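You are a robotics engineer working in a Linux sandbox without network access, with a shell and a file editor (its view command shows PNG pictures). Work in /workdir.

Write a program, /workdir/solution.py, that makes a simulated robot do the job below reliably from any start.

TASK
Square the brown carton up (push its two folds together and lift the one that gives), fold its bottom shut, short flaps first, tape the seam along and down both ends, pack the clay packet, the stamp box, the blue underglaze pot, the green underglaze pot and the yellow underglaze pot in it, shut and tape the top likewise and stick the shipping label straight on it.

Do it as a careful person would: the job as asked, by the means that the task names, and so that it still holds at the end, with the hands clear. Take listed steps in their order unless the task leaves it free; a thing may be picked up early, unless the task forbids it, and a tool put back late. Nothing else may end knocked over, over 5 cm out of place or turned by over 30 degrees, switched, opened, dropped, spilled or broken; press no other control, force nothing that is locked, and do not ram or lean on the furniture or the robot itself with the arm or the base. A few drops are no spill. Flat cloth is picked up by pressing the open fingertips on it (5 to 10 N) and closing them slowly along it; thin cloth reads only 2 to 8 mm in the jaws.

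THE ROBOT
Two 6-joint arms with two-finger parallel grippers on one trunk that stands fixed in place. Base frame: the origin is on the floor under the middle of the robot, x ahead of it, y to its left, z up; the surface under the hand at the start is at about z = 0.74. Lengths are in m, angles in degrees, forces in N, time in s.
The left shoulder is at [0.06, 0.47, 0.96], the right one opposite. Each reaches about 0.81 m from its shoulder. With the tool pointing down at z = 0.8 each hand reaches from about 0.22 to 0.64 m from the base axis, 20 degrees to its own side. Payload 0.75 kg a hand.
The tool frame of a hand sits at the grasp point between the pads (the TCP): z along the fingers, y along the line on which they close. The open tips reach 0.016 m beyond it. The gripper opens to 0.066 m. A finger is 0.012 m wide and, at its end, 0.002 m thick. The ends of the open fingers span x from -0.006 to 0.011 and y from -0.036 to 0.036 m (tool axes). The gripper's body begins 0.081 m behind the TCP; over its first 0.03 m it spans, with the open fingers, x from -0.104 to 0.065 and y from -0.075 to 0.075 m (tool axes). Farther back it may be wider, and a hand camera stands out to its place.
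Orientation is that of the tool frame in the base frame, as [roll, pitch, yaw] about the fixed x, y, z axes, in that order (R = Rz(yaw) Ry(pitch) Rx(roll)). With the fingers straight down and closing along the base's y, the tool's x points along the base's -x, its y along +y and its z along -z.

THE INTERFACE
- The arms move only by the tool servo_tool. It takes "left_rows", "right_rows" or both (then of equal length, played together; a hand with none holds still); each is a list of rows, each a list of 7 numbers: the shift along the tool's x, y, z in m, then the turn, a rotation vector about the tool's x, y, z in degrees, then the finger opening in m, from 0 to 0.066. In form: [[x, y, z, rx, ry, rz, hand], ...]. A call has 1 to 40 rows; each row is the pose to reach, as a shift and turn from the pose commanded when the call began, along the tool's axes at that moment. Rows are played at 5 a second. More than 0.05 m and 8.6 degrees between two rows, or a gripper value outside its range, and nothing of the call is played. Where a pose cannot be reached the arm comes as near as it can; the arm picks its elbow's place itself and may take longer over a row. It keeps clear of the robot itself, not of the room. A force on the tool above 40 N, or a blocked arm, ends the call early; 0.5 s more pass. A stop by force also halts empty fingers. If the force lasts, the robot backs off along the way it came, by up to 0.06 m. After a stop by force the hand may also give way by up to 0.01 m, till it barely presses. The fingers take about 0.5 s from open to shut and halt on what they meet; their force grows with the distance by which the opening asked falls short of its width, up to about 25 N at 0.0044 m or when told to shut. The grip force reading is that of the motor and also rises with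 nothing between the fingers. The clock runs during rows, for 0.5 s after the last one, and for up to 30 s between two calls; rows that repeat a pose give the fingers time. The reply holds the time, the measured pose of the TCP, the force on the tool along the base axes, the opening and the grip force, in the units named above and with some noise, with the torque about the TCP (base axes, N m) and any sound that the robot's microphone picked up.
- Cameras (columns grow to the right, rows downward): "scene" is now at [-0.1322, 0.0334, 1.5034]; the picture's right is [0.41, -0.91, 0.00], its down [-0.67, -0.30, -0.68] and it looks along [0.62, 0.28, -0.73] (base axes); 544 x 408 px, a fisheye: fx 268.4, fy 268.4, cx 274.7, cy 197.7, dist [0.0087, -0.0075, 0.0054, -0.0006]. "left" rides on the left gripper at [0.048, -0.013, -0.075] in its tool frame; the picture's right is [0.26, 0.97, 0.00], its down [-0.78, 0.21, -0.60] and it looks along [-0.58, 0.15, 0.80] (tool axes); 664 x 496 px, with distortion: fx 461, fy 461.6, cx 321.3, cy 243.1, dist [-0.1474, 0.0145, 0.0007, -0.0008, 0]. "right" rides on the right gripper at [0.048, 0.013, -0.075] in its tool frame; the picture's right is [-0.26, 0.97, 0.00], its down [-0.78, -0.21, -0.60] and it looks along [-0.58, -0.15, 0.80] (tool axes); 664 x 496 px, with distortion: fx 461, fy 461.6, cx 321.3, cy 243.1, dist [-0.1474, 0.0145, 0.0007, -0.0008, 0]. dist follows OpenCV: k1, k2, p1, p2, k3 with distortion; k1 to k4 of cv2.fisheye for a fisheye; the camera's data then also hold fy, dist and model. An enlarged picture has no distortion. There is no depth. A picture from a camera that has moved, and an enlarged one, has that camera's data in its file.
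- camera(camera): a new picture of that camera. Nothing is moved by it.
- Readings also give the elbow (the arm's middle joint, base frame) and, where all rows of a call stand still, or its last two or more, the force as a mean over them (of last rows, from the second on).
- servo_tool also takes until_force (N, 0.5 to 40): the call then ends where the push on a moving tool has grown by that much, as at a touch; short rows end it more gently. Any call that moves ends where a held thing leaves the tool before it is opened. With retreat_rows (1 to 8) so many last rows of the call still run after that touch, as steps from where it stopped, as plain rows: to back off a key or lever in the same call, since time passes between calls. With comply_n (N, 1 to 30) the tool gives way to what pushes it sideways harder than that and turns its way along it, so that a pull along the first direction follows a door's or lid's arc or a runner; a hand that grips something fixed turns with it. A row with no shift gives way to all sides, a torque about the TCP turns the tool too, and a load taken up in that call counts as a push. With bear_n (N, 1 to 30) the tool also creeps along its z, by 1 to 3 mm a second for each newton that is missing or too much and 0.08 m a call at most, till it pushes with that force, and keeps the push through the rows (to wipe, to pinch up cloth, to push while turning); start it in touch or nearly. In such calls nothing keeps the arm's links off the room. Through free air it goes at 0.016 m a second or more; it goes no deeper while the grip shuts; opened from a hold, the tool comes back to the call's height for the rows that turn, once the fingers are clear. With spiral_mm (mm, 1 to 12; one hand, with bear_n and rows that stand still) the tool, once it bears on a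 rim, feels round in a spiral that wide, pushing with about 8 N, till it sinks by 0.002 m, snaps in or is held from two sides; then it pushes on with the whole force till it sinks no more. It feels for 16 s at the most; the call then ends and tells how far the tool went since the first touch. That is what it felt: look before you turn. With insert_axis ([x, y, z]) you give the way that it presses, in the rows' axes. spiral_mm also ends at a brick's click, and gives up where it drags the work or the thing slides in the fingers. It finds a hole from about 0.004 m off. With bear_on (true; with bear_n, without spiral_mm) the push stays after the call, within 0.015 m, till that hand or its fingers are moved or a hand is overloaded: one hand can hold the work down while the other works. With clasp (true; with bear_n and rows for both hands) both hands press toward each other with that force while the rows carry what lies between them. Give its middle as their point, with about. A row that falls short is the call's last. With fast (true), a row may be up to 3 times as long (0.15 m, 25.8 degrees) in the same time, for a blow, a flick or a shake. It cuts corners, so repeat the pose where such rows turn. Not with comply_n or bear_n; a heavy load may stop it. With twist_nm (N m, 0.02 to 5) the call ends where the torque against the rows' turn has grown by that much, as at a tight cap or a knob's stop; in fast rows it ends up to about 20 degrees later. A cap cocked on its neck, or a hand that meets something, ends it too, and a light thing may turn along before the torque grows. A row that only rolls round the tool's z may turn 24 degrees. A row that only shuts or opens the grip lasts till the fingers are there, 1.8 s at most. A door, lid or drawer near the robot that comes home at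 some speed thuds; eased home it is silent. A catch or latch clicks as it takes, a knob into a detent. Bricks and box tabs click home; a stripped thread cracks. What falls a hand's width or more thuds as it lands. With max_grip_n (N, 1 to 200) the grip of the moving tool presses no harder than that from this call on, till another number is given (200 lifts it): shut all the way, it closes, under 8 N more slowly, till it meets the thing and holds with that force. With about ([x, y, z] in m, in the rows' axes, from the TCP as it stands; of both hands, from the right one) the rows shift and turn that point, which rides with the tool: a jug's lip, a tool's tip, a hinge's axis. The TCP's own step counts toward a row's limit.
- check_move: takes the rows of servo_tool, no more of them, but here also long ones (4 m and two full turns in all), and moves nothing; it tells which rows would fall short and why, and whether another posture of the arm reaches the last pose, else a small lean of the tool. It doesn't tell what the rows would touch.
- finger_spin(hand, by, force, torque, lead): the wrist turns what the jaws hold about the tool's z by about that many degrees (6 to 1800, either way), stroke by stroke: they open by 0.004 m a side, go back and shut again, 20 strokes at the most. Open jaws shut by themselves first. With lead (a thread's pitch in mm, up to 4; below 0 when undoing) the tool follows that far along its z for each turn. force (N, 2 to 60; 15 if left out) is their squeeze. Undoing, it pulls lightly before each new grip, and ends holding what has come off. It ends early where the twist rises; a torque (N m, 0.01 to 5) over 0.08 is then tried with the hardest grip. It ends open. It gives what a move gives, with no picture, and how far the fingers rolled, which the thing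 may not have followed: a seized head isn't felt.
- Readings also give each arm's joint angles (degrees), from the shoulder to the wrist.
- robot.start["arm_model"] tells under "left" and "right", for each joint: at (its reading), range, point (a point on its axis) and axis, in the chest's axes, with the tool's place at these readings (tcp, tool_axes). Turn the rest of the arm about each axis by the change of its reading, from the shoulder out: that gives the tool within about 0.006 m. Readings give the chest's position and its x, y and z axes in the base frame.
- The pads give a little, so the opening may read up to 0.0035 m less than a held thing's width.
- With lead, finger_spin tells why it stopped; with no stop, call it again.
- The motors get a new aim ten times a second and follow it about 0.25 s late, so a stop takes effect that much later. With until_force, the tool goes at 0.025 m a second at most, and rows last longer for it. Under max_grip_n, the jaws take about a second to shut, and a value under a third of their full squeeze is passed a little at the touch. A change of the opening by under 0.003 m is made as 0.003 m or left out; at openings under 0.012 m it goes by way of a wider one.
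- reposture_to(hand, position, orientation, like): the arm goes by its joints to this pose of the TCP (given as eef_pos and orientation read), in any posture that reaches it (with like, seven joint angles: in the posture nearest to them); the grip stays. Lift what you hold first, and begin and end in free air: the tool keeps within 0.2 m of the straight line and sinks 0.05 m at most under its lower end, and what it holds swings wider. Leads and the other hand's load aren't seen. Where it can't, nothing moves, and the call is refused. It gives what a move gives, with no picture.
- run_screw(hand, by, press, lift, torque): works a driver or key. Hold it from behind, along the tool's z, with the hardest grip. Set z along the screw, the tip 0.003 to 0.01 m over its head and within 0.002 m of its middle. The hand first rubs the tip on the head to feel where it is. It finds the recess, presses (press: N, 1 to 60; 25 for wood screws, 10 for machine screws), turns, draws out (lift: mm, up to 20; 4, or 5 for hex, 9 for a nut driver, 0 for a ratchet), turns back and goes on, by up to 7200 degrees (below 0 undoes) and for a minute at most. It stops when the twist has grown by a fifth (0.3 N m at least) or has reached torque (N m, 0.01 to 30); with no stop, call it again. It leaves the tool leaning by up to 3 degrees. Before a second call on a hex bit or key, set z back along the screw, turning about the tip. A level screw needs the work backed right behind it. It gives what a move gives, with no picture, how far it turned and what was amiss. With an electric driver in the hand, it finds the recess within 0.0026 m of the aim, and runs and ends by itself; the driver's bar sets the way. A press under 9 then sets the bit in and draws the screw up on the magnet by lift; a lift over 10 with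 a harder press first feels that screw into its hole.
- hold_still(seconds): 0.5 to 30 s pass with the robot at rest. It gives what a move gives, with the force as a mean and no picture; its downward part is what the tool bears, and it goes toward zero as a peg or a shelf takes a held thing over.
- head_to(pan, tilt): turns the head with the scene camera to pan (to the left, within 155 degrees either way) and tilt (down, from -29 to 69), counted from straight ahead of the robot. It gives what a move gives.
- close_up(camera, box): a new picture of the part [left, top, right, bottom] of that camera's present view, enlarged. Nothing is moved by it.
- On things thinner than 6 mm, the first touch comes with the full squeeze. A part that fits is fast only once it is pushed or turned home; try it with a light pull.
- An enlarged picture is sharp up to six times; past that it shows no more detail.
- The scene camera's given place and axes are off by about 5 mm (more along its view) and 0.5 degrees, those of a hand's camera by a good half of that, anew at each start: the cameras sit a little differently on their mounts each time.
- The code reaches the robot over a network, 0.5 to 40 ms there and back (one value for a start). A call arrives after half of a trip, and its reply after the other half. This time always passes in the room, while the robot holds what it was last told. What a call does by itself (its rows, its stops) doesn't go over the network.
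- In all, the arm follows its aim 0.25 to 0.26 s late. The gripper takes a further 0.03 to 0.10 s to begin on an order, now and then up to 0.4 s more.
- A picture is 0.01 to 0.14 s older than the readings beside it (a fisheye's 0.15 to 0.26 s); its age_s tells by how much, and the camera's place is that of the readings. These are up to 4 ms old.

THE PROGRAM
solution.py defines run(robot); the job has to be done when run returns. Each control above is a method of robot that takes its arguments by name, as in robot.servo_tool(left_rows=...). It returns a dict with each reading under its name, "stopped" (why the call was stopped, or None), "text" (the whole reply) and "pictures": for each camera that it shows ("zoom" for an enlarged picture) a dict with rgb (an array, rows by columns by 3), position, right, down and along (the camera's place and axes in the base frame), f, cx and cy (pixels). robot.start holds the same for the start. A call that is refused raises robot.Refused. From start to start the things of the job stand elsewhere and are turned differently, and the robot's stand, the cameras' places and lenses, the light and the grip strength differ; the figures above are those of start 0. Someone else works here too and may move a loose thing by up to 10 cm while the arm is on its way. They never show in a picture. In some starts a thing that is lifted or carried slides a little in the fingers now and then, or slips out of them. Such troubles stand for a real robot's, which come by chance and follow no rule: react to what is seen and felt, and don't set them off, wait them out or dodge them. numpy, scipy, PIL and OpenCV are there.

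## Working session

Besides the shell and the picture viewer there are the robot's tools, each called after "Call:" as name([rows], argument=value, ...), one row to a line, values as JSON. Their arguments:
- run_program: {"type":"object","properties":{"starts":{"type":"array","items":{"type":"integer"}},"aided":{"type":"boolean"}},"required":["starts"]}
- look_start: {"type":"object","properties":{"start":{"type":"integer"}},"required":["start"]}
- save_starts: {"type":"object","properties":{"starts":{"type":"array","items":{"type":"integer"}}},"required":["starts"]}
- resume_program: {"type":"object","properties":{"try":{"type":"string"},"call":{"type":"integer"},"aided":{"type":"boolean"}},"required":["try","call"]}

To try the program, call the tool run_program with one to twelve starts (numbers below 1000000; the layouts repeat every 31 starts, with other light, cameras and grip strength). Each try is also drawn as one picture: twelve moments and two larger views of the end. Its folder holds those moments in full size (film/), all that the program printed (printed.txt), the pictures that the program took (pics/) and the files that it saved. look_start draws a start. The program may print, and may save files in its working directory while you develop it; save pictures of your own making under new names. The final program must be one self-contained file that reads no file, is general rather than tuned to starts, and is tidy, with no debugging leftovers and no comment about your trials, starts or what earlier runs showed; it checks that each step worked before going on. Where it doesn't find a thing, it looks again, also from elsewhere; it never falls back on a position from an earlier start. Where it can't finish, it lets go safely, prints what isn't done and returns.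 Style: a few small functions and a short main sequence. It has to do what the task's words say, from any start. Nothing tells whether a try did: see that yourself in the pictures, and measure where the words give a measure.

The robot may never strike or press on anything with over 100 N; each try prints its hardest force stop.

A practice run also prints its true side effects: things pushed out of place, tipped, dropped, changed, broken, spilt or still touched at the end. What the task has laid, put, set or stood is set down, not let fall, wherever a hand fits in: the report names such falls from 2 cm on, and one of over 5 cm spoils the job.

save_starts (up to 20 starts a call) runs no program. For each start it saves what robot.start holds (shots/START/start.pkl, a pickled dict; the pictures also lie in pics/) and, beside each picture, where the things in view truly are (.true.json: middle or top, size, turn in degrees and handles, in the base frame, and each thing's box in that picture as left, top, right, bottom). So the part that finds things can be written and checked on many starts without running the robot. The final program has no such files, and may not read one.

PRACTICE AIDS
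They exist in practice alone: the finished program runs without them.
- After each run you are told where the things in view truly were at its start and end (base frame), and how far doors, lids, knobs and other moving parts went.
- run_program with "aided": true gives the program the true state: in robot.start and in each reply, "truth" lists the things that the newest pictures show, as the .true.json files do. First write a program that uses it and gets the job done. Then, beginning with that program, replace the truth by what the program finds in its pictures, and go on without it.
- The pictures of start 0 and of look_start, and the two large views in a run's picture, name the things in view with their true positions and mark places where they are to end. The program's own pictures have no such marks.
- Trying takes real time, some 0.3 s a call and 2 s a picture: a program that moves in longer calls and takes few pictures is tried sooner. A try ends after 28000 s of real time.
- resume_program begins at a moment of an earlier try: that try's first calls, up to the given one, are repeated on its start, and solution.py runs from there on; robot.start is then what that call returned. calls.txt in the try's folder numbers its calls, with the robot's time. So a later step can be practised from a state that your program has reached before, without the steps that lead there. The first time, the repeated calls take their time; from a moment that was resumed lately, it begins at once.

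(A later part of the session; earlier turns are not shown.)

```bash
cd /workdir; cat dev/p1_sight.py
```

```text
# ---------------------------------------------------------------- fitting shapes to pictures

# Points on a thing's edges, the edges' directions, the two faces that meet there, and points on its faces.
Shape = namedtuple('Shape', 'points tangents faces body')
# Where a thing stands, how it is turned, and how well its shape fits there (0 to 1).
Place = namedtuple('Place', 'p yaw score', defaults=(1,))


def line(a, b, count, face=Z, other=None):
    points = a + (b - a) * (np.arange(count)[:, None] + 0.5) / count
    return Shape(points, np.tile(unit(b - a), (count, 1)), np.tile([face, face if other is None else other], (count, 1, 1)), np.zeros((0, 3)))


def joined(*shapes):
    return Shape(*map(np.concatenate, zip(*shapes)))


def outline(corners, count):
    """A level polygon, seen from above."""
    shape = joined(*(line(a, b, count) for a, b in zip(corners, np.roll(corners, -1, axis=0))))
    middle = np.mean(corners, axis=0)
    return shape._replace(body=np.concatenate([middle + (shape.points[::2] - middle) * k for k in (0.5, 0.85)]))


def oblong(length, width, z, centre=ZERO):
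    return np.array([centre + (length * i / 2, width * j / 2, z) for i, j in ((1, 1), (-1, 1), (-1, -1), (1, -1))])


def disc(radius, centre):
    return outline(np.array([centre + heading(a) * radius for a in range(0, 360, 12)]), 1)


def walls(length, width, height, count):
    """The feet and the upright edges of a box on the table."""
    feet, out = oblong(length, width, TABLE), (Y, -X, -Y, X)
    shape = joined(*(line(feet[i], feet[(i + 1) % 4], count, out[i]) for i in range(4)),
                   *(line(feet[i], feet[i] + Z * height, count, out[i], out[i - 1]) for i in range(4)))
    return shape._replace(body=shape.points[:4 * count] * (0.8, 0.8, 1) + Z * height * 0.4)


def cuboid(length, width, height, count=6):
    return joined(outline(oblong(length, width, TABLE + height), count), walls(length, width, height, count // 2))


def hue_mask(picture, hues, saturations, values=(0.15, 2)):
    h, s, v = cv2.split(cv2.cvtColor(smooth(picture), cv2.COLOR_RGB2HSV))
    return (abs(wrap(h - np.mean(hues))) <= np.ptp(hues) / 2) & (s >= saturations[0]) & (s <= saturations[1]) & (v > values[0]) & (v < values[1])


def smooth(picture):
    return cv2.GaussianBlur(picture['rgb'].astype(np.float32) / 255, (0, 0), 0.8)


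def coloured(picture, colour):
    """The mask of one of the COLOURS. The green of the pot is told from the table's by how much purer it is."""
    mask = hue_mask(picture, *COLOURS[colour])
    if colour == 'green':
        purity = np.log(smooth(picture)[..., 1] + 0.05) - np.log(smooth(picture)[..., 0] + 0.05)
        table = coloured(picture, 'table')
        mask &= purity > 0.13 + (np.median(purity[table]) if table.mean() > 0.05 else 0.1)
    return mask


COLOURS = {'table': ((58, 175), (0.07, 0.45)), 'card': ((26, 44), (0.33, 0.75)), 'orange': ((16, 38), (0.55, 1), (0.3, 2)),
           'red': ((-12, 13), (0.5, 1)), 'yellow': ((45, 66), (0.33, 1), (0.35, 2)), 'green': ((105, 170), (0.22, 1)),
           'blue': ((205, 250), (0.3, 1), (0.25, 2)), 'white': ((0, 360), (0, 0.09), (0.58, 2))}


def sampled(picture, image, points):
    """The image's values at these points of space; zero outside it."""
    pixels = project(picture, points).astype(np.float32).reshape(-1, points.shape[-2], 2)
    parts = [cv2.remap(image, part, None, cv2.INTER_LINEAR) for part in np.array_split(pixels, len(pixels) // 30000 + 1)]
    return np.concatenate(parts).reshape(points.shape[:-1] + image.shape[2:])


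def placed(vectors, yaws):
    c, s = (f(yaws).reshape((-1,) + (1,) * (vectors.ndim - 1)) for f in (cos, sin))
    x, y, z = np.moveaxis(vectors, -1, 0)
    return np.stack([c * x - s * y, s * x + c * y, z + 0 * c], axis=-1)


def contrast(picture, image, points, tangents, gap):
    """How much the two sides of each edge differ (0 to 1); what is hidden or out of view counts as undecided."""
    across = np.cross(tangents, points - picture['position'])
    across *= gap / np.linalg.norm(across, axis=-1, keepdims=True)
    a, b = (sampled(picture, image, points + side) for side in (across, -across))
    step = np.linalg.norm(a - b, axis=-1)
    return np.where(np.minimum(a[..., 0], b[..., 0]) <= 0, 0.35, step / (step + 12))


def features(picture, colour):
    """Lightness (below zero on the robot), two axes of colour and the mask of the colour looked for."""
    mask = cv2.GaussianBlur(coloured(picture, colour).astype(np.float32), (0, 0), 0.8)
    lab = cv2.cvtColor(smooth(picture), cv2.COLOR_RGB2Lab)
    robot = ((lab[..., 0] < 36) & (np.linalg.norm(lab[..., 1:], axis=-1) < 4.5) & (colour != 'white')).astype(np.uint8)
    robot = cv2.morphologyEx(robot, cv2.MORPH_OPEN, np.ones((4, 4)))
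    if picture['position'][2] > 1.4:
        cv2.fillPoly(robot, [project(picture, outline(PLATE * (0.5, 1, 1) + X * PLATE[0, 0] / 2, 12).points).astype(np.int32)], 1)
    lab[cv2.dilate(robot, np.ones((5, 5))) > 0, 0] = -1000
    return np.dstack([lab * np.float32([0.6, 1, 1]), mask * 15])


def rate(picture, image, shape, poses, gap):
    shift = (poses * (1, 1, 0))[:, None]
    points, tangents, faces, body = (placed(part, poses[:, 2]) for part in shape)
    seen = np.einsum('knfi,kni->knf', faces, picture['position'] - points - shift).max(axis=-1) > 0
    edges = np.sum(contrast(picture, image, points + shift, tangents, gap) * seen, axis=1) / seen.sum(axis=1)
    return 0.75 * edges + 0.25 * sampled(picture, image, body + shift)[..., 3].mean(axis=1) / 15


def fit(picture, shape, colour, guesses, span, turn):
    """The Place at which the shape fits best, within span and turn of one of the guesses."""
    image, radius = features(picture, colour), np.linalg.norm(shape.points[:, :2], axis=1).max()
    gap = np.clip(radius / 12, 0.003, 0.008)
    step = vec(gap, gap, np.degrees(gap / radius) * (turn > 0)) * 1.3

    def around(poses, counts):
        grid = np.stack(np.meshgrid(*(np.arange(-n, n + 1) for n in counts)), axis=-1).reshape(-1, 3)
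        return (poses[:, None] + grid * step).reshape(-1, 3)

    poses = around(np.array([(*g.p[:2], g.yaw) for g in guesses]), np.round(vec(span, span, turn) / np.maximum(step, 1e-9)))
    pixel = norm(guesses[0].p - picture['position']) / picture['f']
    for keep in (30, 12, 5, 2, 1):
        scores = np.concatenate([rate(picture, image, shape, part, max(gap, 1.2 * pixel)) for part in np.array_split(poses, len(poses) // 1500 + 1)])
        best = poses[np.argsort(-scores)[:keep]]
        step, gap = step / 2, max(gap / 2, 0.001)
        poses = np.unique(around(best, (1, 1, int(turn > 0))).round(6), axis=0)
    return Place(level(best[0], TABLE), best[0, 2], scores.max())


def blobs(picture, colour, z, least, most=1):
    """Places on the level z of the patches of that colour and size (m2), the largest first."""
    _, _, stats, middles = cv2.connectedComponentsWithStats(coloured(picture, colour).astype(np.uint8))
    points = on_level(picture, middles, z)
    areas = stats[:, cv2.CC_STAT_AREA] * np.sum((points - picture['position']) ** 2, axis=1) / picture['f'] ** 2
    return [Place(points[i], 0) for i in np.argsort(-areas) if i and least < areas[i] < most]


# ---------------------------------------------------------------- the head's camera

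# The robot's own base plate, on which the camera's place and colour cast are checked.
PLATE = oblong(0.4184, 1.2008, 0.8364, vec(-0.03, 0, 0))


def calibration(picture):
    """The shift, the turn and the colour gains that make the plate in the picture look as it is."""
    points, tangents, _, _ = joined(*(line(PLATE[i], PLATE[(i + 1) % 4], n) for i, n in enumerate((25, 40, 25, 60))))
    image = cv2.cvtColor(smooth(picture), cv2.COLOR_RGB2Lab)
    out, offsets, arms = np.cross(tangents, Z), np.linspace(-0.025, 0.025, 101), points - picture['position']
    profiles = np.mean([sampled(picture, image, (points + tangents * along)[:, None] + out[:, None] * offsets[:, None])
                        for along in np.linspace(-0.012, 0.012, 9)], axis=0)
    profiles = cv2.GaussianBlur(profiles, (9, 1), 2)
    steps = np.linalg.norm(profiles[:, 4:] - profiles[:, :-4], axis=-1)
    peaks = (steps[:, 1:-1] > 1.3) & (steps[:, 1:-1] >= steps[:, 2:]) & (steps[:, 1:-1] >= steps[:, :-2])
    misses = offsets[3:-3][peaks.argmax(axis=1)]
    normals = np.cross(tangents, arms)
    normals /= np.sum(normals * out, axis=1, keepdims=True)
    rows = np.hstack([normals * 0.005, np.cross(arms, normals) * np.radians(0.5)])
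    good = (profiles[..., 0].min(axis=1) > 0) & peaks.any(axis=1)
    error = least_squares(lambda e: np.r_[(rows @ e + misses)[good] / 0.001, e * 0.7], np.zeros(6), loss='cauchy').x
    grey = np.median(sampled(picture, smooth(picture), outline(oblong(0.14, 0.5, 0.833, X * 0.1), 12).body[None])[0], axis=0)
    return error[:3] * 0.005, turned(error[3:] * 0.5), np.float32(grey.mean() / grey)


def corrected(picture, shift=ZERO, turn=np.eye(3), gains=1):
    glare = np.clip((picture['rgb'].astype(np.float32) - 215) / 40, 0, 1)
    rgb = np.minimum(picture['rgb'] * (gains + (np.maximum(gains, 1) - gains) * glare), 255)
    return dict(picture, rgb=rgb, position=picture['position'] + shift,
                **{axis: turn @ picture[axis] for axis in ('right', 'down', 'along')})


# ---------------------------------------------------------------- finding the things

LENGTH, WIDTH, HEIGHT, FLAP, BOARD = 0.22, 0.15, 0.104, 0.075, 0.0035
BOTTOM_UP, TOP_UP = TABLE + 0.187, TABLE + 0.111

# The lying carton: the middle of its lowest wall, the way from its left fold to its right one, and how far it is open.
Tube = namedtuple('Tube', 'p yaw angle')
# The upright carton: the middle of its upper rim, and the ways of its long walls (to the left) and of its short walls (ahead).
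Box = namedtuple('Box', 'top t s')


def box_at(top, degrees, skew=0):
    return Box(top, heading(degrees), heading(degrees - 90 + skew))


FLAT = outline(oblong(0.376, 0.259, TABLE + 0.009), 14)
LABEL = outline(oblong(0.114, 0.076, TABLE + 0.075), 10)
HUB = vec(0.129, 0.026, 0)
GUN = joined(disc(0.054, Z * 0.793)._replace(body=np.zeros((0, 3))), disc(0.0375, Z * 0.796), outline(oblong(0.13, 0.021, 0.784, vec(0.005, 0, 0) - HUB), 10))

# The width is what the jaws take, at the height grasp.
Kind = namedtuple('Kind', 'width length height grasp weight colour')
GOODS = {'stamp box': Kind(0.05, 0.075, 0.032, 0.031, 0.6, 'orange'), 'clay packet': Kind(0.052, 0.085, 0.038, 0.031, 3, 'white'),
         **{colour + ' pot': Kind(0.042, 0.042, 0.046, 0.038, 0.8, colour) for colour in ('yellow', 'blue', 'green')}}


def from_above(picture, colour, xs, ys):
    """The mask of a colour on a grid of the table's level."""
    return sampled(picture, coloured(picture, colour).astype(np.float32), np.stack(np.broadcast_arrays(xs[:, None], ys, TABLE), axis=-1)) > 0.5


def find_table(picture):
    """The near edge and the left edge of the work table."""
    xs, ys = np.arange(0.2, 0.7, 0.004), np.arange(-0.5, 0.6, 0.004)
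    green = from_above(picture, 'table', xs, ys)
    near = xs[np.argmax(green[:, ys < 0.22].mean(axis=1) > 0.2)]
    return near, ys[green[(xs > near) & (xs < near + 0.3)].mean(axis=0) > 0.3].max(initial=0)


def best_fit(picture, shape, colour, guesses, span, turn, least=0.45):
    place = fit(picture, shape, colour, guesses[:5], span, turn) if guesses else None
    return place if place and place.score > least else None


def find_flat(picture, near, left):
    xs, ys = np.arange(near, near + 0.42, 0.005), np.arange(-0.65, left, 0.005)
    i, j = np.nonzero(from_above(picture, 'card', xs, ys))
    guesses = [Place(vec(np.median(xs[i]), np.median(ys[j]), TABLE), -70)] if len(i) > 1000 else []
    return best_fit(picture, FLAT, 'card', guesses, 0.06, 90)


def find_label(picture):
    guesses = [g for g in blobs(picture, 'white', LABEL.points[0, 2], 0.002, 0.012) if 0.4 < g.p[0] < 0.8 and -0.15 < g.p[1] < 0.4]
    return best_fit(picture, LABEL, 'white', guesses, 0.03, 50, 0.55)


def find_gun(picture):
    guesses = [g for g in blobs(picture, 'red', 0.796, 0.0015) if g.p[1] < -0.25]
    place = best_fit(picture, GUN, 'red', guesses, 0.015, 70)
    return place and place._replace(p=level(place.p - rot(Z, place.yaw) @ HUB, TABLE + 0.029))


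def fit_good(picture, name, guesses, span, turn):
    kind = GOODS[name]
    if kind.width == kind.length:
        return best_fit(picture, disc(kind.width / 2, Z * (TABLE + kind.height)), kind.colour, guesses, span, 0, 0.55)
    return best_fit(picture, cuboid(kind.width, kind.length, kind.height), kind.colour, guesses, span, turn, 0.4)


def find_good(picture, name, allowed):
    """Where one of the goods stands, among the points that are allowed."""
    orange = GOODS[name].colour == 'orange'
    guesses = [g for g in blobs(picture, GOODS[name].colour, TABLE + 0.03, 0.0002 if orange else 0.0005, 0.008) if allowed(g.p)]
    return fit_good(picture, name, guesses, 0.04 if orange else 0.02, 90)


# A thing on the table that hands and carton are to stay clear of; its length lies along yaw.
Block = namedtuple('Block', 'p yaw length width height')


def clearance(points, blocks):
    """The least distance of the points from the blocks; below zero inside."""
    least = 1
    for block in blocks:
        q = abs((np.reshape(points, (-1, 3)) - level(block.p, TABLE)) @ rot(Z, block.yaw)) - (block.length / 2, block.width / 2, block.height)
        least = min(least, np.min(np.linalg.norm(np.maximum(q, 0), axis=1) + np.minimum(q.max(axis=1), 0)))
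    return least


class Bench:
    """What has been seen of the table and the things on it."""

    def __init__(self, bot):
        self.bot, self.goods, self.tube, self.box = bot, {}, None, None
        bot.rest(*bot.arms)
        bot.look()
        self.near, self.left = find_table(bot.scene)
        self.label = bot.find('label', find_label, vec(self.near + 0.33, self.left - 0.18, TABLE + 0.07), 0.22)
        self.see_gun()
        self.see_flat()
        picture = bot.zoom(vec(self.near + 0.2, self.left - 0.22, TABLE), 0.34)
        for name in GOODS:
            self.goods[name] = self.seek(picture, name) or self.see_good(name)

    def see_gun(self):
        self.gun = self.bot.find('tape gun', find_gun, vec(self.near + 0.23, self.left - 0.84, TABLE), 0.3, [self.bot.right])
        return self.gun

    def see_flat(self):
        self.flat = self.bot.find('carton', lambda picture: find_flat(picture, self.near, self.left),
                                  vec(self.near + 0.19, self.left - 0.5, TABLE), 0.38, self.bot.arms)
        return self.flat

    def station(self, z):
        """Where the carton is shut and taped."""
        return box_at(vec(max(0.39, self.near + 0.09), -0.09, z), 138)

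    def packing_place(self):
        x = max(0.36, self.near + 0.05)
        return box_at(vec(x, 0.06 + (x - 0.36) / 2, TOP_UP), 90)

    def seek(self, picture, name):
        last = self.goods.get(name)

        def allowed(p):
            on_table = 0.2 < p[0] < self.near + 0.43 and -0.35 < p[1] < self.left
            return (on_table or (last and norm((p - last.p)[:2]) < 0.14)) and clearance(level(p, TABLE), self.blocks(name)) > 0.005
        return find_good(picture, name, allowed)

    def see_good(self, name, free=()):
        last = self.goods.get(name)
        point, radius = (last.p, 0.2) if last else (vec(self.near + 0.2, self.left - 0.3, TABLE), 0.4)
        self.goods[name] = self.bot.find(name, lambda picture: self.seek(picture, name), point, radius, free)
        return self.goods[name]

    def feeder(self):
        return Block(self.label.p + heading(self.label.yaw) * 0.014, self.label.yaw, 0.145, 0.12, 0.078)

    def blocks(self, but=None):
        return [self.feeder()] + [Block(place.p, place.yaw, *GOODS[name][:3]) for name, place in self.goods.items() if name != but]
```

```bash
cd /workdir; cat dev/p2_moves.py dev/p3_flaps.py
```

```text
# ---------------------------------------------------------------- moving the upright carton

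DIAGONAL, SLANT = 0.1383, 34.7
CLASP_DEPTH = 0.066


def along_short_flaps(bot, box, angle, radius, opening, lift=0):
    """Each hand along a short flap that leans outward by angle, the flap between its jaws."""
    ways = {}
    for arm in bot.arms:
        along = Z * cos(angle) + np.cross(Z, box.s) * arm.sign * sin(angle)
        aslant = 0.27 if arm is bot.right else 0
        R = frame(box.s * aslant - along, x=-box.s)
        ways[arm] = arm.touch(box.top - Z * 0.004 + box.t * arm.sign * LENGTH / 2 + along * radius + R @ Z * TIP, R, opening, Z * lift)
    return ways


def only(arms, ways):
    return {arm: ways[arm] for arm in arms}


def pinch_short_flaps(bot, arms, box, angle):
    bot.swing(only(arms, along_short_flaps(bot, box, angle, 0.14, OPEN)))
    bot.fly(only(arms, along_short_flaps(bot, box, angle, 0.055, OPEN)), 0.1)
    bot.move({arm: [Way(grip=grip) for grip in (0.045, 0.03, 0.02, 0.012, 0, 0, 0)] for arm in arms})


def bend_short_flaps(bot, box, start, end):
    bot.move(together([along_short_flaps(bot, box, angle, 0.055, 0) for angle in np.linspace(start, end, 6)]), 0.06)


def carry(bot, box, goal, angle, lift=0.5):
    """Move the carton, and shear it, by its pinched short flaps."""
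    turns = [wrap(azimuth(b) - azimuth(a)) for a, b in zip(box[1:], goal[1:])]
    path = [Box(box.top + (goal.top - box.top) * k + Z * 0.003, rot(Z, turns[0] * k) @ box.t, rot(Z, turns[1] * k) @ box.s) for k in np.linspace(0, 1, 7)]
    bot.move(together([along_short_flaps(bot, at, angle, 0.055, 0, lift) for at in path] + [along_short_flaps(bot, goal, angle, 0.055, 0)]), 0.06)


def let_go_of_short_flaps(bot, arms, box, angle):
    bot.move(only(arms, together([along_short_flaps(bot, box, angle, radius, opening)
                                  for radius, opening in ((0.055, 0.02), (0.055, 0.04), (0.055, 0.06), (0.14, 0.06))])), 0.1)


def skew(box):
    """By how much the short walls are turned from square."""
    return wrap(azimuth(box.s) - azimuth(box.t) + 90)


def near_to(box, goal):
    return norm(box.top - goal.top) < 0.02 and abs(wrap(azimuth(box.t) - azimuth(goal.t))) < 5


def bring_to(bot, bench, goal):
    """Stand the open carton at goal."""
    for _ in range(4):
        if near_to(bench.see_box(), goal):
            return
        pinch_short_flaps(bot, bot.arms, bench.box, 0)
        carry(bot, bench.box, goal, 0, 0.5 if bench.goods else 2)
        let_go_of_short_flaps(bot, bot.arms, goal, 0)
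        bench.box = goal
    raise Failure('the carton cannot be moved into place')


def clasp(bot, centre, direction, roll, force=0, gap=0.0, tilt=6):
    """The open jaws astride two opposite corners; at roll 0 the cameras are up, at -180 down."""
    ways = {}
    for arm in bot.arms:
        out = heading(direction) * arm.sign
        R = rot(np.cross(out, Z), tilt) @ rot(heading(direction), roll) @ frame(-out, x=Z)
        ways[arm] = at_tip(centre + out * (DIAGONAL - 0.02 + gap), R, 0.04, -out * force)
    return ways


def turn_over(bot, bench):
    """Clasp the carton by two corners, lift it, roll it over and set it on its bottom."""
    box = bench.see_box()
    centre, direction = box.top - Z * CLASP_DEPTH, azimuth(box.t) - SLANT
    air = vec(max(0.38, bench.near + 0.06), -0.04, 0.99)
    end = level(air, TABLE + CLASP_DEPTH + 0.008)
    bot.swing(clasp(bot, centre + Z * 0.08, direction, 12, 0, 0.07))
    bot.fly(clasp(bot, centre, direction, 12, 0, 0.05))
    bot.move(clasp(bot, centre, direction, 12, 15), 0.04)
    log('   clasp', *bot.arms); bot.angles()
    bot.move(together([clasp(bot, *pose, 15) for pose in ((centre + Z * 0.04, direction, 12), (air, 100, 12), (air, 100, -78), (air, 100, -168), (end + Z * 0.03, 100, -168))]))
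    log('   turned', *bot.arms); bot.angles()
    bot.move(clasp(bot, end, 100, -168, 15), 0.04)
    log('   set', *bot.arms); bot.angles()
    bot.fly(together([clasp(bot, end, 100, -168), clasp(bot, end + Z * 0.01, 100, -168, 0, 0.05), clasp(bot, end + Z * 0.12, 100, -168, 0, 0.07, 30)]), 0.1)
    bench.box = box_at(level(air, TOP_UP), 75)


# ---------------------------------------------------------------- the flaps

def hook(arm, hinge, way, angle, radius, R, opening, force, gap):
    """The jaws astride a flap that is bent toward way by angle, the hind fingertip gap behind its middle."""
    behind = Z * sin(angle) - way * cos(angle)
    ahead = R[:, 1] * np.sign(R[:, 1] @ way)
    tip = hinge + (Z * cos(angle) + way * sin(angle)) * radius + behind * gap
    return arm.touch(tip + ahead * opening / 2, R, opening, -behind * force)


def on_short_flaps(bot, box, angle, radius, slope, opening, force=0, gap=0.004):
    hinge = box.top - Z * 0.004 + box.s * 0.008
    return {arm: hook(arm, hinge + box.t * arm.sign * LENGTH / 2, -box.t * arm.sign, angle, radius,
                      rot(box.t, -6) @ frame(sloped(-box.t * arm.sign, slope), x=-box.s), opening, force, gap)
            for arm in bot.arms}


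def on_long_flaps(bot, box, side, angle, radius, slope, opening, force=0, gap=0.004):
    return {arm: hook(arm, box.top + box.s * arm.sign * WIDTH / 2 + box.t * arm.sign * 0.012, box.s * arm.sign * side, angle, radius,
                      frame(sloped(-box.t * arm.sign, slope), x=box.t), opening, force, gap)
            for arm in bot.arms}


def spread_long_flaps(bot, box, angle, seconds):
    """Bend both long flaps outward; they stay at about half that angle."""
    bot.swing(on_long_flaps(bot, box, 1, 0, 0.125, 60, 0.06, gap=0.028))
    bot.fly(on_long_flaps(bot, box, 1, 0, 0.052, 60, 0.06, gap=0.028))
    bot.move(together([on_long_flaps(bot, box, 1, a, 0.052, 60, 0.046, 2, 0) for a in np.linspace(0, angle, 5)]), 0.06)
    bot.call('hold_still', seconds=seconds)
    bot.angles()
    bot.fly(together([on_long_flaps(bot, box, 1, angle * share, radius, 60, 0.05, gap=0.018)
                      for share, radius in ((0.75, 0.052), (0.5, 0.052), (0.3, 0.125))]), 0.1)


def fold_short_flaps(bot, box):
    """Fold both short flaps far into the carton and hold them till they spring back no farther than level."""
    bot.swing(on_short_flaps(bot, box, 0, 0.125, 75, 0.06, gap=0.032))
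    bot.fly(on_short_flaps(bot, box, 0, 0.052, 75, 0.06, gap=0.032))
    bot.move(together([on_short_flaps(bot, box, *pose) for pose in
                       ((0, 0.052, 75, 0.036, 0, 0.016), (0, 0.052, 72, 0.036, 1), (30, 0.052, 70, 0.036, 2), (60, 0.048, 68, 0.03, 2),
                        (90, 0.042, 68, 0.02, 3), (120, 0.04, 76, 0.014, 3), (145, 0.038, 86, 0.014, 4), (170, 0.038, 94, 0.014, 6))]), 0.06)
    bot.call('hold_still', seconds=8)
    bot.angles(); bot.zoom(box.top, .25)
    bot.move(together([on_short_flaps(bot, box, angle, radius, slope, 0.014, 0, 0.012) for angle, radius, slope in
                       ((140, 0.038, 86), (105, 0.035, 76), (40, 0.06, 72), (10, 0.125, 72))]))


def fold_long_flaps(bot, box):
    """Get under both long flaps from outside and fold them shut."""
    outside = on_long_flaps(bot, box, -1, -80, 0.104, 60, 0, gap=0)
    bot.swing({arm: way._replace(p=level(way.p, box.top[2] + 0.125)) for arm, way in outside.items()})
    bot.fly(outside, 0.1)
    bot.move(together([on_long_flaps(bot, box, -1, angle, radius, slope, 0, force) for angle, radius, slope, force in
                       ((-75, 0.06, 60, 0), (-35, 0.056, 60, 0), (0, 0.054, 60, 1), (30, 0.052, 60, 3), (60, 0.05, 58, 4), (92, 0.05, 56, 8))]), 0.06)
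    bot.call('hold_still', seconds=8)
    bot.angles(); bot.zoom(box.top, .25)


def hold_long_flaps(bot, box):
    """The left hand slides along its flap and spreads its fingers over the seam, to hold both flaps down."""
    left, right = bot.arms
    R = frame(sloped(-box.t, 56), x=box.t)
    spot = level(box.top + box.t * 0.08, left.tip()[2])
    bot.move({left: [Way(push=-Z * 3)] + [at_tip(spot + box.s * (0.024 - opening / 2), R, opening) for opening in (0, 0.016, 0.032, 0.048)]}, 0.04)
    bot.move({left: Way(push=-Z * 11)})
    bot.fly({right: [Way(push=ZERO), Way(right.goal.p + Z * 0.02), Way(right.goal.p - Y * 0.1 - X * 0.04 + Z * 0.08)]})


def flare(bot, bench):
    """Take the open carton to where the left hand reaches into it, and bend its flaps out of the way."""
    box, goal = bench.see_box(), bench.packing_place()
    pinch_short_flaps(bot, bot.arms, box, 0)
    carry(bot, box, goal, 0)
    bend_short_flaps(bot, goal, 0, 85)
    bot.call('hold_still', seconds=5)
    bend_short_flaps(bot, goal, 85, 50)
    let_go_of_short_flaps(bot, bot.arms, goal, 50)
    bench.box = goal
    spread_long_flaps(bot, bench.see_box(), 104, 5)


def bring_back(bot, bench):
    """Raise the short flaps again and take the full carton to the station."""
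    box, goal = bench.see_box(), bench.station(TOP_UP)
    pinch_short_flaps(bot, bot.arms, box, 50)
    bend_short_flaps(bot, box, 50, 0)
    carry(bot, box, goal, 0, 2)
    let_go_of_short_flaps(bot, bot.arms, goal, 0)
    bench.box = goal


def shut(bot, bench):
    """Fold the short flaps, then the long ones, which the left hand goes on holding."""
    fold_short_flaps(bot, bench.box)
    fold_long_flaps(bot, bench.see_box())
    hold_long_flaps(bot, bench.see_box(free=()))
```

```bash
cd /workdir; cat dev/p4_tape.py dev/p5_items.py
```

```text
# ---------------------------------------------------------------- the tape gun

# The gun's axes: x from the middle of the handle to the nose, z up as it lies on its side.
ROLLER, NOSE, GUN_MIDDLE = vec(0.235, -0.033, 0), vec(0.247, 0, -0.029), vec(0.11, 0.01, 0)
PIVOT = 36
GUN_GRIP = Way(vec(0.035, 0, -0.002), frame(sloped(X, 90 - PIVOT), x=X))


def with_gun(point, place, axes, grip=0, push=None, held=GUN_GRIP):
    """The waypoint that brings that point of the gun to place."""
    return Way(place + axes @ (held.p - point), axes @ held.R, grip, push)


def on_its_nose(handle, yaw, tilt, grip=0, push=None):
    """The gun tipped up from where it lies. Up to PIVOT it turns between the fingers of the upright hand."""
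    way = with_gun(NOSE, handle + rot(Z, yaw) @ NOSE, rot(Z, yaw) @ rot(Y, tilt), grip, push)
    return way._replace(R=rot(Z, yaw) @ rot(Y, max(tilt, PIVOT)) @ GUN_GRIP.R)


def tipping_place(arm, gun):
    """Where, drawn back and turned as little as can be, the wrist can tip the gun up."""
    for change, back in sorted(product(range(-20, 21), np.arange(0, 0.17, 0.02)), key=lambda pair: abs(pair[0]) + 150 * pair[1]):
        place = Place(gun.p - heading(gun.yaw) * back, gun.yaw + change)
        ways = [on_its_nose(gun.p, place.yaw, 0), on_its_nose(*place[:2], 0), on_its_nose(*place[:2], PIVOT), raised(place)]
        joints = [arm.solve(*way[:2]) for way in ways]
        if all(q is not None and q[2] > 32 and q[4] > 0 and abs(q[5]) < 170 and abs(q[5] - joints[0][5]) < 90 for q in joints):
            return place
    raise Failure('the tape gun is out of reach')


def raised(place):
    way = on_its_nose(*place[:2], 50)
    return way._replace(p=way.p + Z * 0.08 - heading(place.yaw) * 0.03, push=ZERO)


def gun_aloft(box):
    return with_gun(GUN_GRIP.p, vec(0.4, -0.4, 1.14), rot(Z, azimuth(box.t) + 90) @ rot(Y, 55))


def take_gun(bot, gun, place, box):
    right = bot.right
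    way = on_its_nose(gun.p, place.yaw, 0, 0.05)
    bot.swing({right: right.touch(way.p + Z * 0.12, way.R, 0.05)})
    bot.fly({right: way._replace(p=way.p + Z * 0.04)})
    bot.fly({right: way}, 0.06)
    bot.move({right: [Way(grip=0)] * 7}, max_grip_n=12)
    log('   gun grip', right)
    bot.move({right: [on_its_nose(*place[:2], tilt, 0, Z * 2.5) for tilt in (1, 12, 24, PIVOT)]}, 0.06)
    bot.move({right: [Way()] * 4}, max_grip_n=200)
    right.hold(4.5, *(GUN_GRIP.R.T @ (point - GUN_GRIP.p) for point in (GUN_MIDDLE, ROLLER)))
    bot.fly({right: raised(place)}, 0.1)
    bot.swing({right: gun_aloft(box)})


def put_gun_back(bot, gun, place, box):
    right = bot.right
    bot.fly({right: gun_aloft(box)})
    bot.swing({right: raised(place)})
    bot.move({right: on_its_nose(*place[:2], PIVOT, 0, -Z * 2)}, 0.06)
    right.hold(0, ZERO, ZERO)
    bot.move({right: [on_its_nose(*place[:2], tilt, 0, -Z * 2) for tilt in (PIVOT, PIVOT, PIVOT, 24, 12, 0, 0)]
              + [on_its_nose(gun.p, place.yaw, 0, 0, ZERO)]}, 0.06, max_grip_n=12)
    bot.move({right: [Way(grip=0.05)] * 3}, max_grip_n=200)
    bot.fly({right: right.touch(right.goal.p + Z * 0.12, right.goal.R)})


class Roller:
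    """Steers the gun's roller in the carton's axes: along the seam, across it and up."""

    def __init__(self, bot, box):
        self.bot, self.arm, self.top = bot, bot.right, box.top
        self.axes = np.column_stack([box.t, box.s, Z])
        self.at, self.pitch, self.push, self.held = None, None, ZERO, GUN_GRIP

    def felt(self):
        return (self.arm.p + self.arm.R @ self.arm.lever - self.top) @ self.axes

    def way(self):
        """The handle is raised by pitch from the way that the gun rolls."""
        t, s, _ = self.axes.T
        x = -t * cos(self.pitch) - Z * sin(self.pitch)
        return with_gun(ROLLER, self.top + self.axes @ self.at, np.column_stack([x, np.cross(-s, x), -s]), 0, self.axes @ self.push, self.held)

    def go(self, step=ZERO, pitch=None, push=None, speed=0.045):
        self.at = self.at + step
        self.pitch = self.pitch if pitch is None else pitch
        self.push = self.push if push is None else push
        if not self.bot.move({self.arm: self.way()}, speed):
            raise Failure('the tape gun is stuck')
        rep(self.bot, Box(self.top, *self.axes.T[:2]), mm(self.at) + ' ' + str(self.pitch))

    def straighten(self):
        """Turn the hand by as much as the gun has turned in it."""
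        off = true_roller(self.bot, Box(self.top, *self.axes.T[:2]))[1] - self.felt()[1]
        self.held = self.held._replace(R=rot(Y, -np.degrees(off / 0.2)) @ self.held.R)
        self.arm.lever = self.held.R.T @ (ROLLER - self.held.p)
        log('straighten', round(off * 1000), round(self.felt()[1] * 1000))

    def bear(self, push):
        """Creep along push till the roller bears on the carton with that force."""
        way = unit(push)
        for _ in range(6):
            before = self.felt()
            self.go(way * ((before - self.at) @ way), push=push)
            if (self.felt() - before) @ way < 0.002:
                return
        raise Failure('the roller does not meet the carton')

    def anchor(self):
        """Press on till the tape is heard to take."""
        self.bot.heard.clear()
        for _ in range(12):
            self.go(X * 0.006, push=X * 3)
            if 'rip' in self.bot.heard:
                self.at[0] = self.felt()[0]
                return
        raise Failure('the tape does not take')

    def find_edge(self, step):
        """Roll on till the roller drops round the edge."""
        way = unit(self.push)
        for _ in range(12):
            self.go(step)
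            if (self.felt() - self.at) @ way > 0.008:
                self.at = self.at + (self.felt() - self.at) * (1, 0, 1)
                return
        raise Failure('the roller does not come round the edge')


def roll_tape(bot, box):
    """Up the far end, along the seam and down the near end, the left hand keeping the carton shut and in place."""
    left, right = bot.arms
    roller = Roller(bot, box)
    roller.at, roller.pitch = vec(-0.07, 0, 0.05), 100
    bot.fly({right: roller.way()}, 0.12)
    bot.zoom(box.top - box.t * 0.07, 0.13)
    roller.straighten()
    roller.go()
    roller.go(vec(-0.09, 0, 0), 104, speed=0.12)
    roller.go(vec(0, 0, -0.09), 108, speed=0.12)
    roller.anchor()
    roller.go(Z * 0.025, push=X * 5)
    roller.find_edge(Z * 0.007)
    roller.go(X * 0.015, 106, vec(1, 0, -3))
    roller.bear(-Z * 5)
    bot.zoom(box.top - box.t * 0.07, 0.13)
    roller.straighten()
    roller.go(X * 0.1, 82, vec(1, 0, -5))
    slant = frame(sloped(rot(Z, -39) @ -box.t, 50), x=-X)
    bot.fly({left: [Way(push=ZERO), Way(left.goal.p + Z * 0.03 + box.t * 0.02), Way(left.goal.p + Z * 0.05 + box.t * 0.06 + box.s * 0.12),
                    left.touch(box.top + box.s * 0.16 + Z * 0.05, slant, 0)]})
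    roller.bear(-Z * 5)
    bot.zoom(box.top, 0.15)
    roller.straighten()
    roller.go(X * 0.045, 62, vec(1, 0, -4))
    roller.go(X * 0.025, 44, -Z * 3)
    spot = box.top - box.t * 0.02 + box.s * 0.02
    bot.fly({left: left.touch(spot + Z * 0.04, slant)})
    bot.move({left: left.touch(spot + Z * 0.003, slant, 0, -Z * 12)}, 0.04)
    roller.go(X * 0.01, 30)
    roller.bear(-Z * 3)
    bot.zoom(box.top, 0.2)
    roller.find_edge(X * 0.007)
    roller.go(Z * 0.004, 28, -X * 2)
    roller.bear(-X * 5)
    roller.go(-Z * 0.02)
    roller.go(-Z * 0.02)
    roller.go(pitch=45)
    roller.go(pitch=60)
    roller.go(X * 0.04, push=ZERO, speed=0.1)
    roller.go(Z * 0.11, 75, speed=0.12)
    bot.fly({left: [Way(push=ZERO), Way(left.goal.p + Z * 0.03), Way(left.goal.p + Z * 0.1 + Y * 0.15)]})


def tape(bot, bench):
    gun = bench.see_gun()
    place = tipping_place(bot.right, gun)
    log('   gun', mm(gun.p), round(gun.yaw), mm(place.p - gun.p), round(place.yaw - gun.yaw))
    take_gun(bot, gun, place, bench.box)
    bench.see_box(free=())
    box = bench.box._replace(top=bench.box.top + Z * BOARD)
    roll_tape(bot, box)
    put_gun_back(bot, gun, place, box)


# ---------------------------------------------------------------- the goods

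CARRY_HEIGHT, PARKED = TABLE + 0.14, 0.345

# The way of each just over the carton's floor (along the seam, across it); it pushes the one before to the end wall.
# The flat goods lie at the ends, so that the short flaps have room to fold in.
PACKING = {'stamp box': [(-0.042, 0.004)], 'clay packet': [(0.028, 0.004), (-0.028, 0.004), (0.05, 0.004)],
           'yellow pot': [(-0.018, 0.004), (0.034, 0.004), (-0.016, 0.004), (-0.016, 0.047)],
           'blue pot': [(-0.004, -0.025), (-0.016, -0.047)], 'green pot': [(0.02, 0.001)]}


# Points on the outside of the open hand (tool axes): the fingers, the rail and the two cameras.
HAND_POINTS = np.array([(x, y * side, z) for side in (1, -1) for x, y, z in (
    (0, 0.036, 0.016), (0, 0.046, -0.012), (0, 0.056, -0.04), (0.02, 0.075, -0.07), (-0.02, 0.075, -0.07), (0.065, 0.025, -0.063), (-0.104, 0.025, -0.096))])

# How a hand takes one of the goods: its closing line turned from the good's width, its lean about that line, and its roll.
Grasp = namedtuple('Grasp', 'arm twist lean roll')


def grasp_way(grasp, name, place, grip=None):
    toward = azimuth(place.p - grasp.arm.shoulder)
    closing = heading(toward + 90 + wrap(place.yaw + grasp.twist - toward - 90, 180))
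    R = rot(closing, grasp.lean) @ rot(np.cross(Z, closing), grasp.roll) @ frame(-Z, closing)
    return Way(level(place.p, TABLE + GOODS[name].grasp), R, grip)


def within_reach(arm, way):
    return arm.reaches(way) and arm.reaches(way._replace(p=level(way.p, CARRY_HEIGHT)))


def choose_grasp(bench, name, arms):
    """The most upright grasp that is within reach and keeps clear of the neighbours."""
    place, blocks, pot = bench.goods[name], bench.blocks(name), name.endswith('pot')

    def awkwardness(g):
        return abs(g.lean) + 3 * abs(g.roll) + (0 if pot else 1.5 * abs(g.twist)) + 35 * arms.index(g.arm)

    options = product(arms, range(-90, 90, 15) if pot else range(-16, 17, 8), range(-40, 41, 5), [0] if pot else range(-16, 17, 4))
    best, lowest = None, np.inf
    for grasp in sorted(map(Grasp._make, options), key=awkwardness):
        if awkwardness(grasp) > lowest:
            break
        way = grasp_way(grasp, name, place)
        if within_reach(grasp.arm, way):
            cost = awkwardness(grasp) + 3000 * max(0, 0.012 - clearance(way.p + HAND_POINTS @ way.R.T, blocks)) + 2 * abs(way.R[0, 1])
            if cost < lowest:
                best, lowest = grasp, cost
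    if best is None:
        raise Failure(f'the {name} is out of reach')
    return best


def travel(bot, arm, way, height):
    """Up to that height, and on it to over way."""
    if arm.goal.p[2] < height - 0.005:
        bot.fly({arm: arm.touch(level(arm.goal.p, height) + arm.goal.R @ Z * TIP, arm.goal.R)})
    bot.swing({arm: way._replace(p=level(way.p, height))})


def holds(arm, name):
    return -0.008 < arm.width - GOODS[name].width < 0.005


def try_pick(bot, bench, name, grasp, height):
    """Look at the good from close by, take it and lift it."""
    arm, kind, place = grasp.arm, GOODS[name], bench.goods[name]
    way = grasp_way(grasp, name, place, OPEN)
    travel(bot, arm, way, height)
    bot.fly({arm: Way(way.p - way.R @ vec(-0.012, 0, 0.04) + Z * abs(way.R[2, 0]) * 0.03)})
    seen = fit_good(bot.picture(arm), name, [place], 0.02, 10)
    log('   seen', name, grasp[1:], seen and (mm(seen.p - place.p), round(seen.yaw - place.yaw), round(seen.score, 2)))
    if not seen:
        return False
    way = Way(level(seen.p, way.p[2]), rot(Z, seen.yaw - place.yaw) @ way.R)
    bot.fly({arm: way._replace(p=way.p - way.R @ Z * 0.04)}, 0.1)
    if not bot.move({arm: way}, 0.06) or norm(arm.p - way.p) > 0.009:
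        return False
    bot.move({arm: [Way(grip=0)] * 6}, max_grip_n=18)
    log('   grip', name, arm.width)
    if not holds(arm, name):
        return False
    arm.hold(kind.weight, ZERO, ZERO)
    return bot.move({arm: Way(level(way.p, height))}, 0.12) and holds(arm, name)


def let_go(bot, arm, opening, height):
    arm.hold(0, ZERO, ZERO)
    bot.move({arm: [Way(grip=opening)] * 3}, max_grip_n=200)
    bot.fly({arm: arm.touch(level(arm.goal.p, height) + arm.goal.R @ Z * TIP, arm.goal.R, None, ZERO)}, 0.12)


def pick(bot, bench, name, arms, height):
    for _ in range(4):
        grasp = choose_grasp(bench, name, arms)
        if try_pick(bot, bench, name, grasp, height):
            return grasp
        let_go(bot, grasp.arm, OPEN, height)
        bot.rest(grasp.arm)
        bench.see_good(name)
    raise Failure(f'the {name} cannot be picked up')


def set_down(bot, arm, name, point, height):
    for _ in range(3):
        if bot.move({arm: Way(point - Z * 0.002)}, 0.04, until_force=14) or arm.p[2] < point[2] + 0.013:
            break
    log('   down', arm)
    let_go(bot, arm, GOODS[name].width + 0.008, height)


def parking_spots(bench):
    """Along the near edge, to the left of where the carton will be handled."""
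    for y in (0.54, 0.45, 0.36):
        near = max(0.275, bench.near + (0.035 if y < bench.left + 0.04 else -0.08))
        far = bench.near + (0.25 if y < bench.left + 0.12 else 0.19 if y < bench.left + 0.2 else 0.13)
        yield from (vec(x, y, TABLE) for x in np.arange(near, far, 0.01))


def handover_spots(bench):
    """Beside the flat carton, the nearest to the left arm first."""
    spots = [vec(x, y, TABLE) for x in np.arange(bench.near + 0.05, 0.56, 0.02) for y in np.arange(-0.14, 0.16, 0.02)]
    flat = Block(bench.flat.p, bench.flat.yaw, 0.38, 0.26, 0.01)
    return sorted((p for p in spots if clearance(p, [flat]) > 0.05), key=lambda p: norm(p - bench.bot.left.shoulder))


def choose_spot(bench, name, grasp, held):
    """A free spot, and the waypoint that stands the good on it."""
    arm, kind, blocks = grasp.arm, GOODS[name], bench.blocks(name)
    room = np.array([(x * 0.053, y * (kind.length / 2 + 0.015), 0.01) for x, y in product(np.linspace(-1, 1, 7), repeat=2)])
    upright = rot(held[:, 1] * (1, 1, 0), grasp.lean) @ frame(-Z, held[:, 1])
    parking = product((90, -90, 0, 180), parking_spots(bench)) if arm.sign > 0 else []
    nearer = ((azimuth(held[:, 1]) + turn, spot) for spot in handover_spots(bench) for turn in (0, 20, -20, 40, -40))
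    for yaw, spot in chain(parking, nearer):
        way = Way(level(spot, TABLE + kind.grasp), rot(Z, yaw - azimuth(held[:, 1])) @ upright)
        if within_reach(arm, way) and clearance(spot + room @ rot(Z, -yaw), blocks) > 0:
            return Place(spot, yaw), way
    raise Failure(f'there is no room for the {name}')


def shift(bot, bench, name):
    """Carry one of the goods to a parking spot, or with the right hand to where the left one reaches it."""
    grasp = pick(bot, bench, name, bot.arms, CARRY_HEIGHT)
    arm = grasp.arm
    place, way = choose_spot(bench, name, grasp, arm.goal.R)
    travel(bot, arm, way, CARRY_HEIGHT)
    bot.fly({arm: Way(way.p + Z * 0.02)}, 0.1)
    set_down(bot, arm, name, way.p, CARRY_HEIGHT)
    bench.goods[name] = place
    if place.p[1] < PARKED:
        bot.rest(arm)
        bench.see_good(name)


def clear_the_table(bot, bench):
    """Stand the goods aside, the nearest to the left arm first."""
    for _ in range(12):
        waiting = [name for name, place in bench.goods.items() if place.p[1] < PARKED]
        if not waiting:
            return
        shift(bot, bench, min(waiting, key=lambda name: norm(bench.goods[name].p - bot.left.shoulder)))
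    raise Failure('the goods cannot be stood aside')


def pack(bot, bench, name, box):
    left, height = bot.left, box.top[2] + 0.12
    bench.see_good(name)
    pick(bot, bench, name, [left], height)
    path = [level(box.top + box.t * t + box.s * s, TABLE + 0.01 + GOODS[name].grasp) for t, s in PACKING[name]]
    travel(bot, left, Way(path[0], frame(-Z, x=-box.s if PACKING[name][0][1] > 0 else box.s)), height)
    bot.fly({left: Way(path[0] + Z * 0.07)}, 0.12)
    bot.move({left: [Way(point + Z * 0.02) for point in path]}, 0.05)
    log('   in', left)
    set_down(bot, left, name, path[-1], height)
    del bench.goods[name]


def pack_all(bot, bench):
    pinch_short_flaps(bot, [bot.right], bench.see_box(), 50)
    for name in PACKING:
        pack(bot, bench, name, bench.see_box(free=()))
    let_go_of_short_flaps(bot, [bot.right], bench.box, 50)
```

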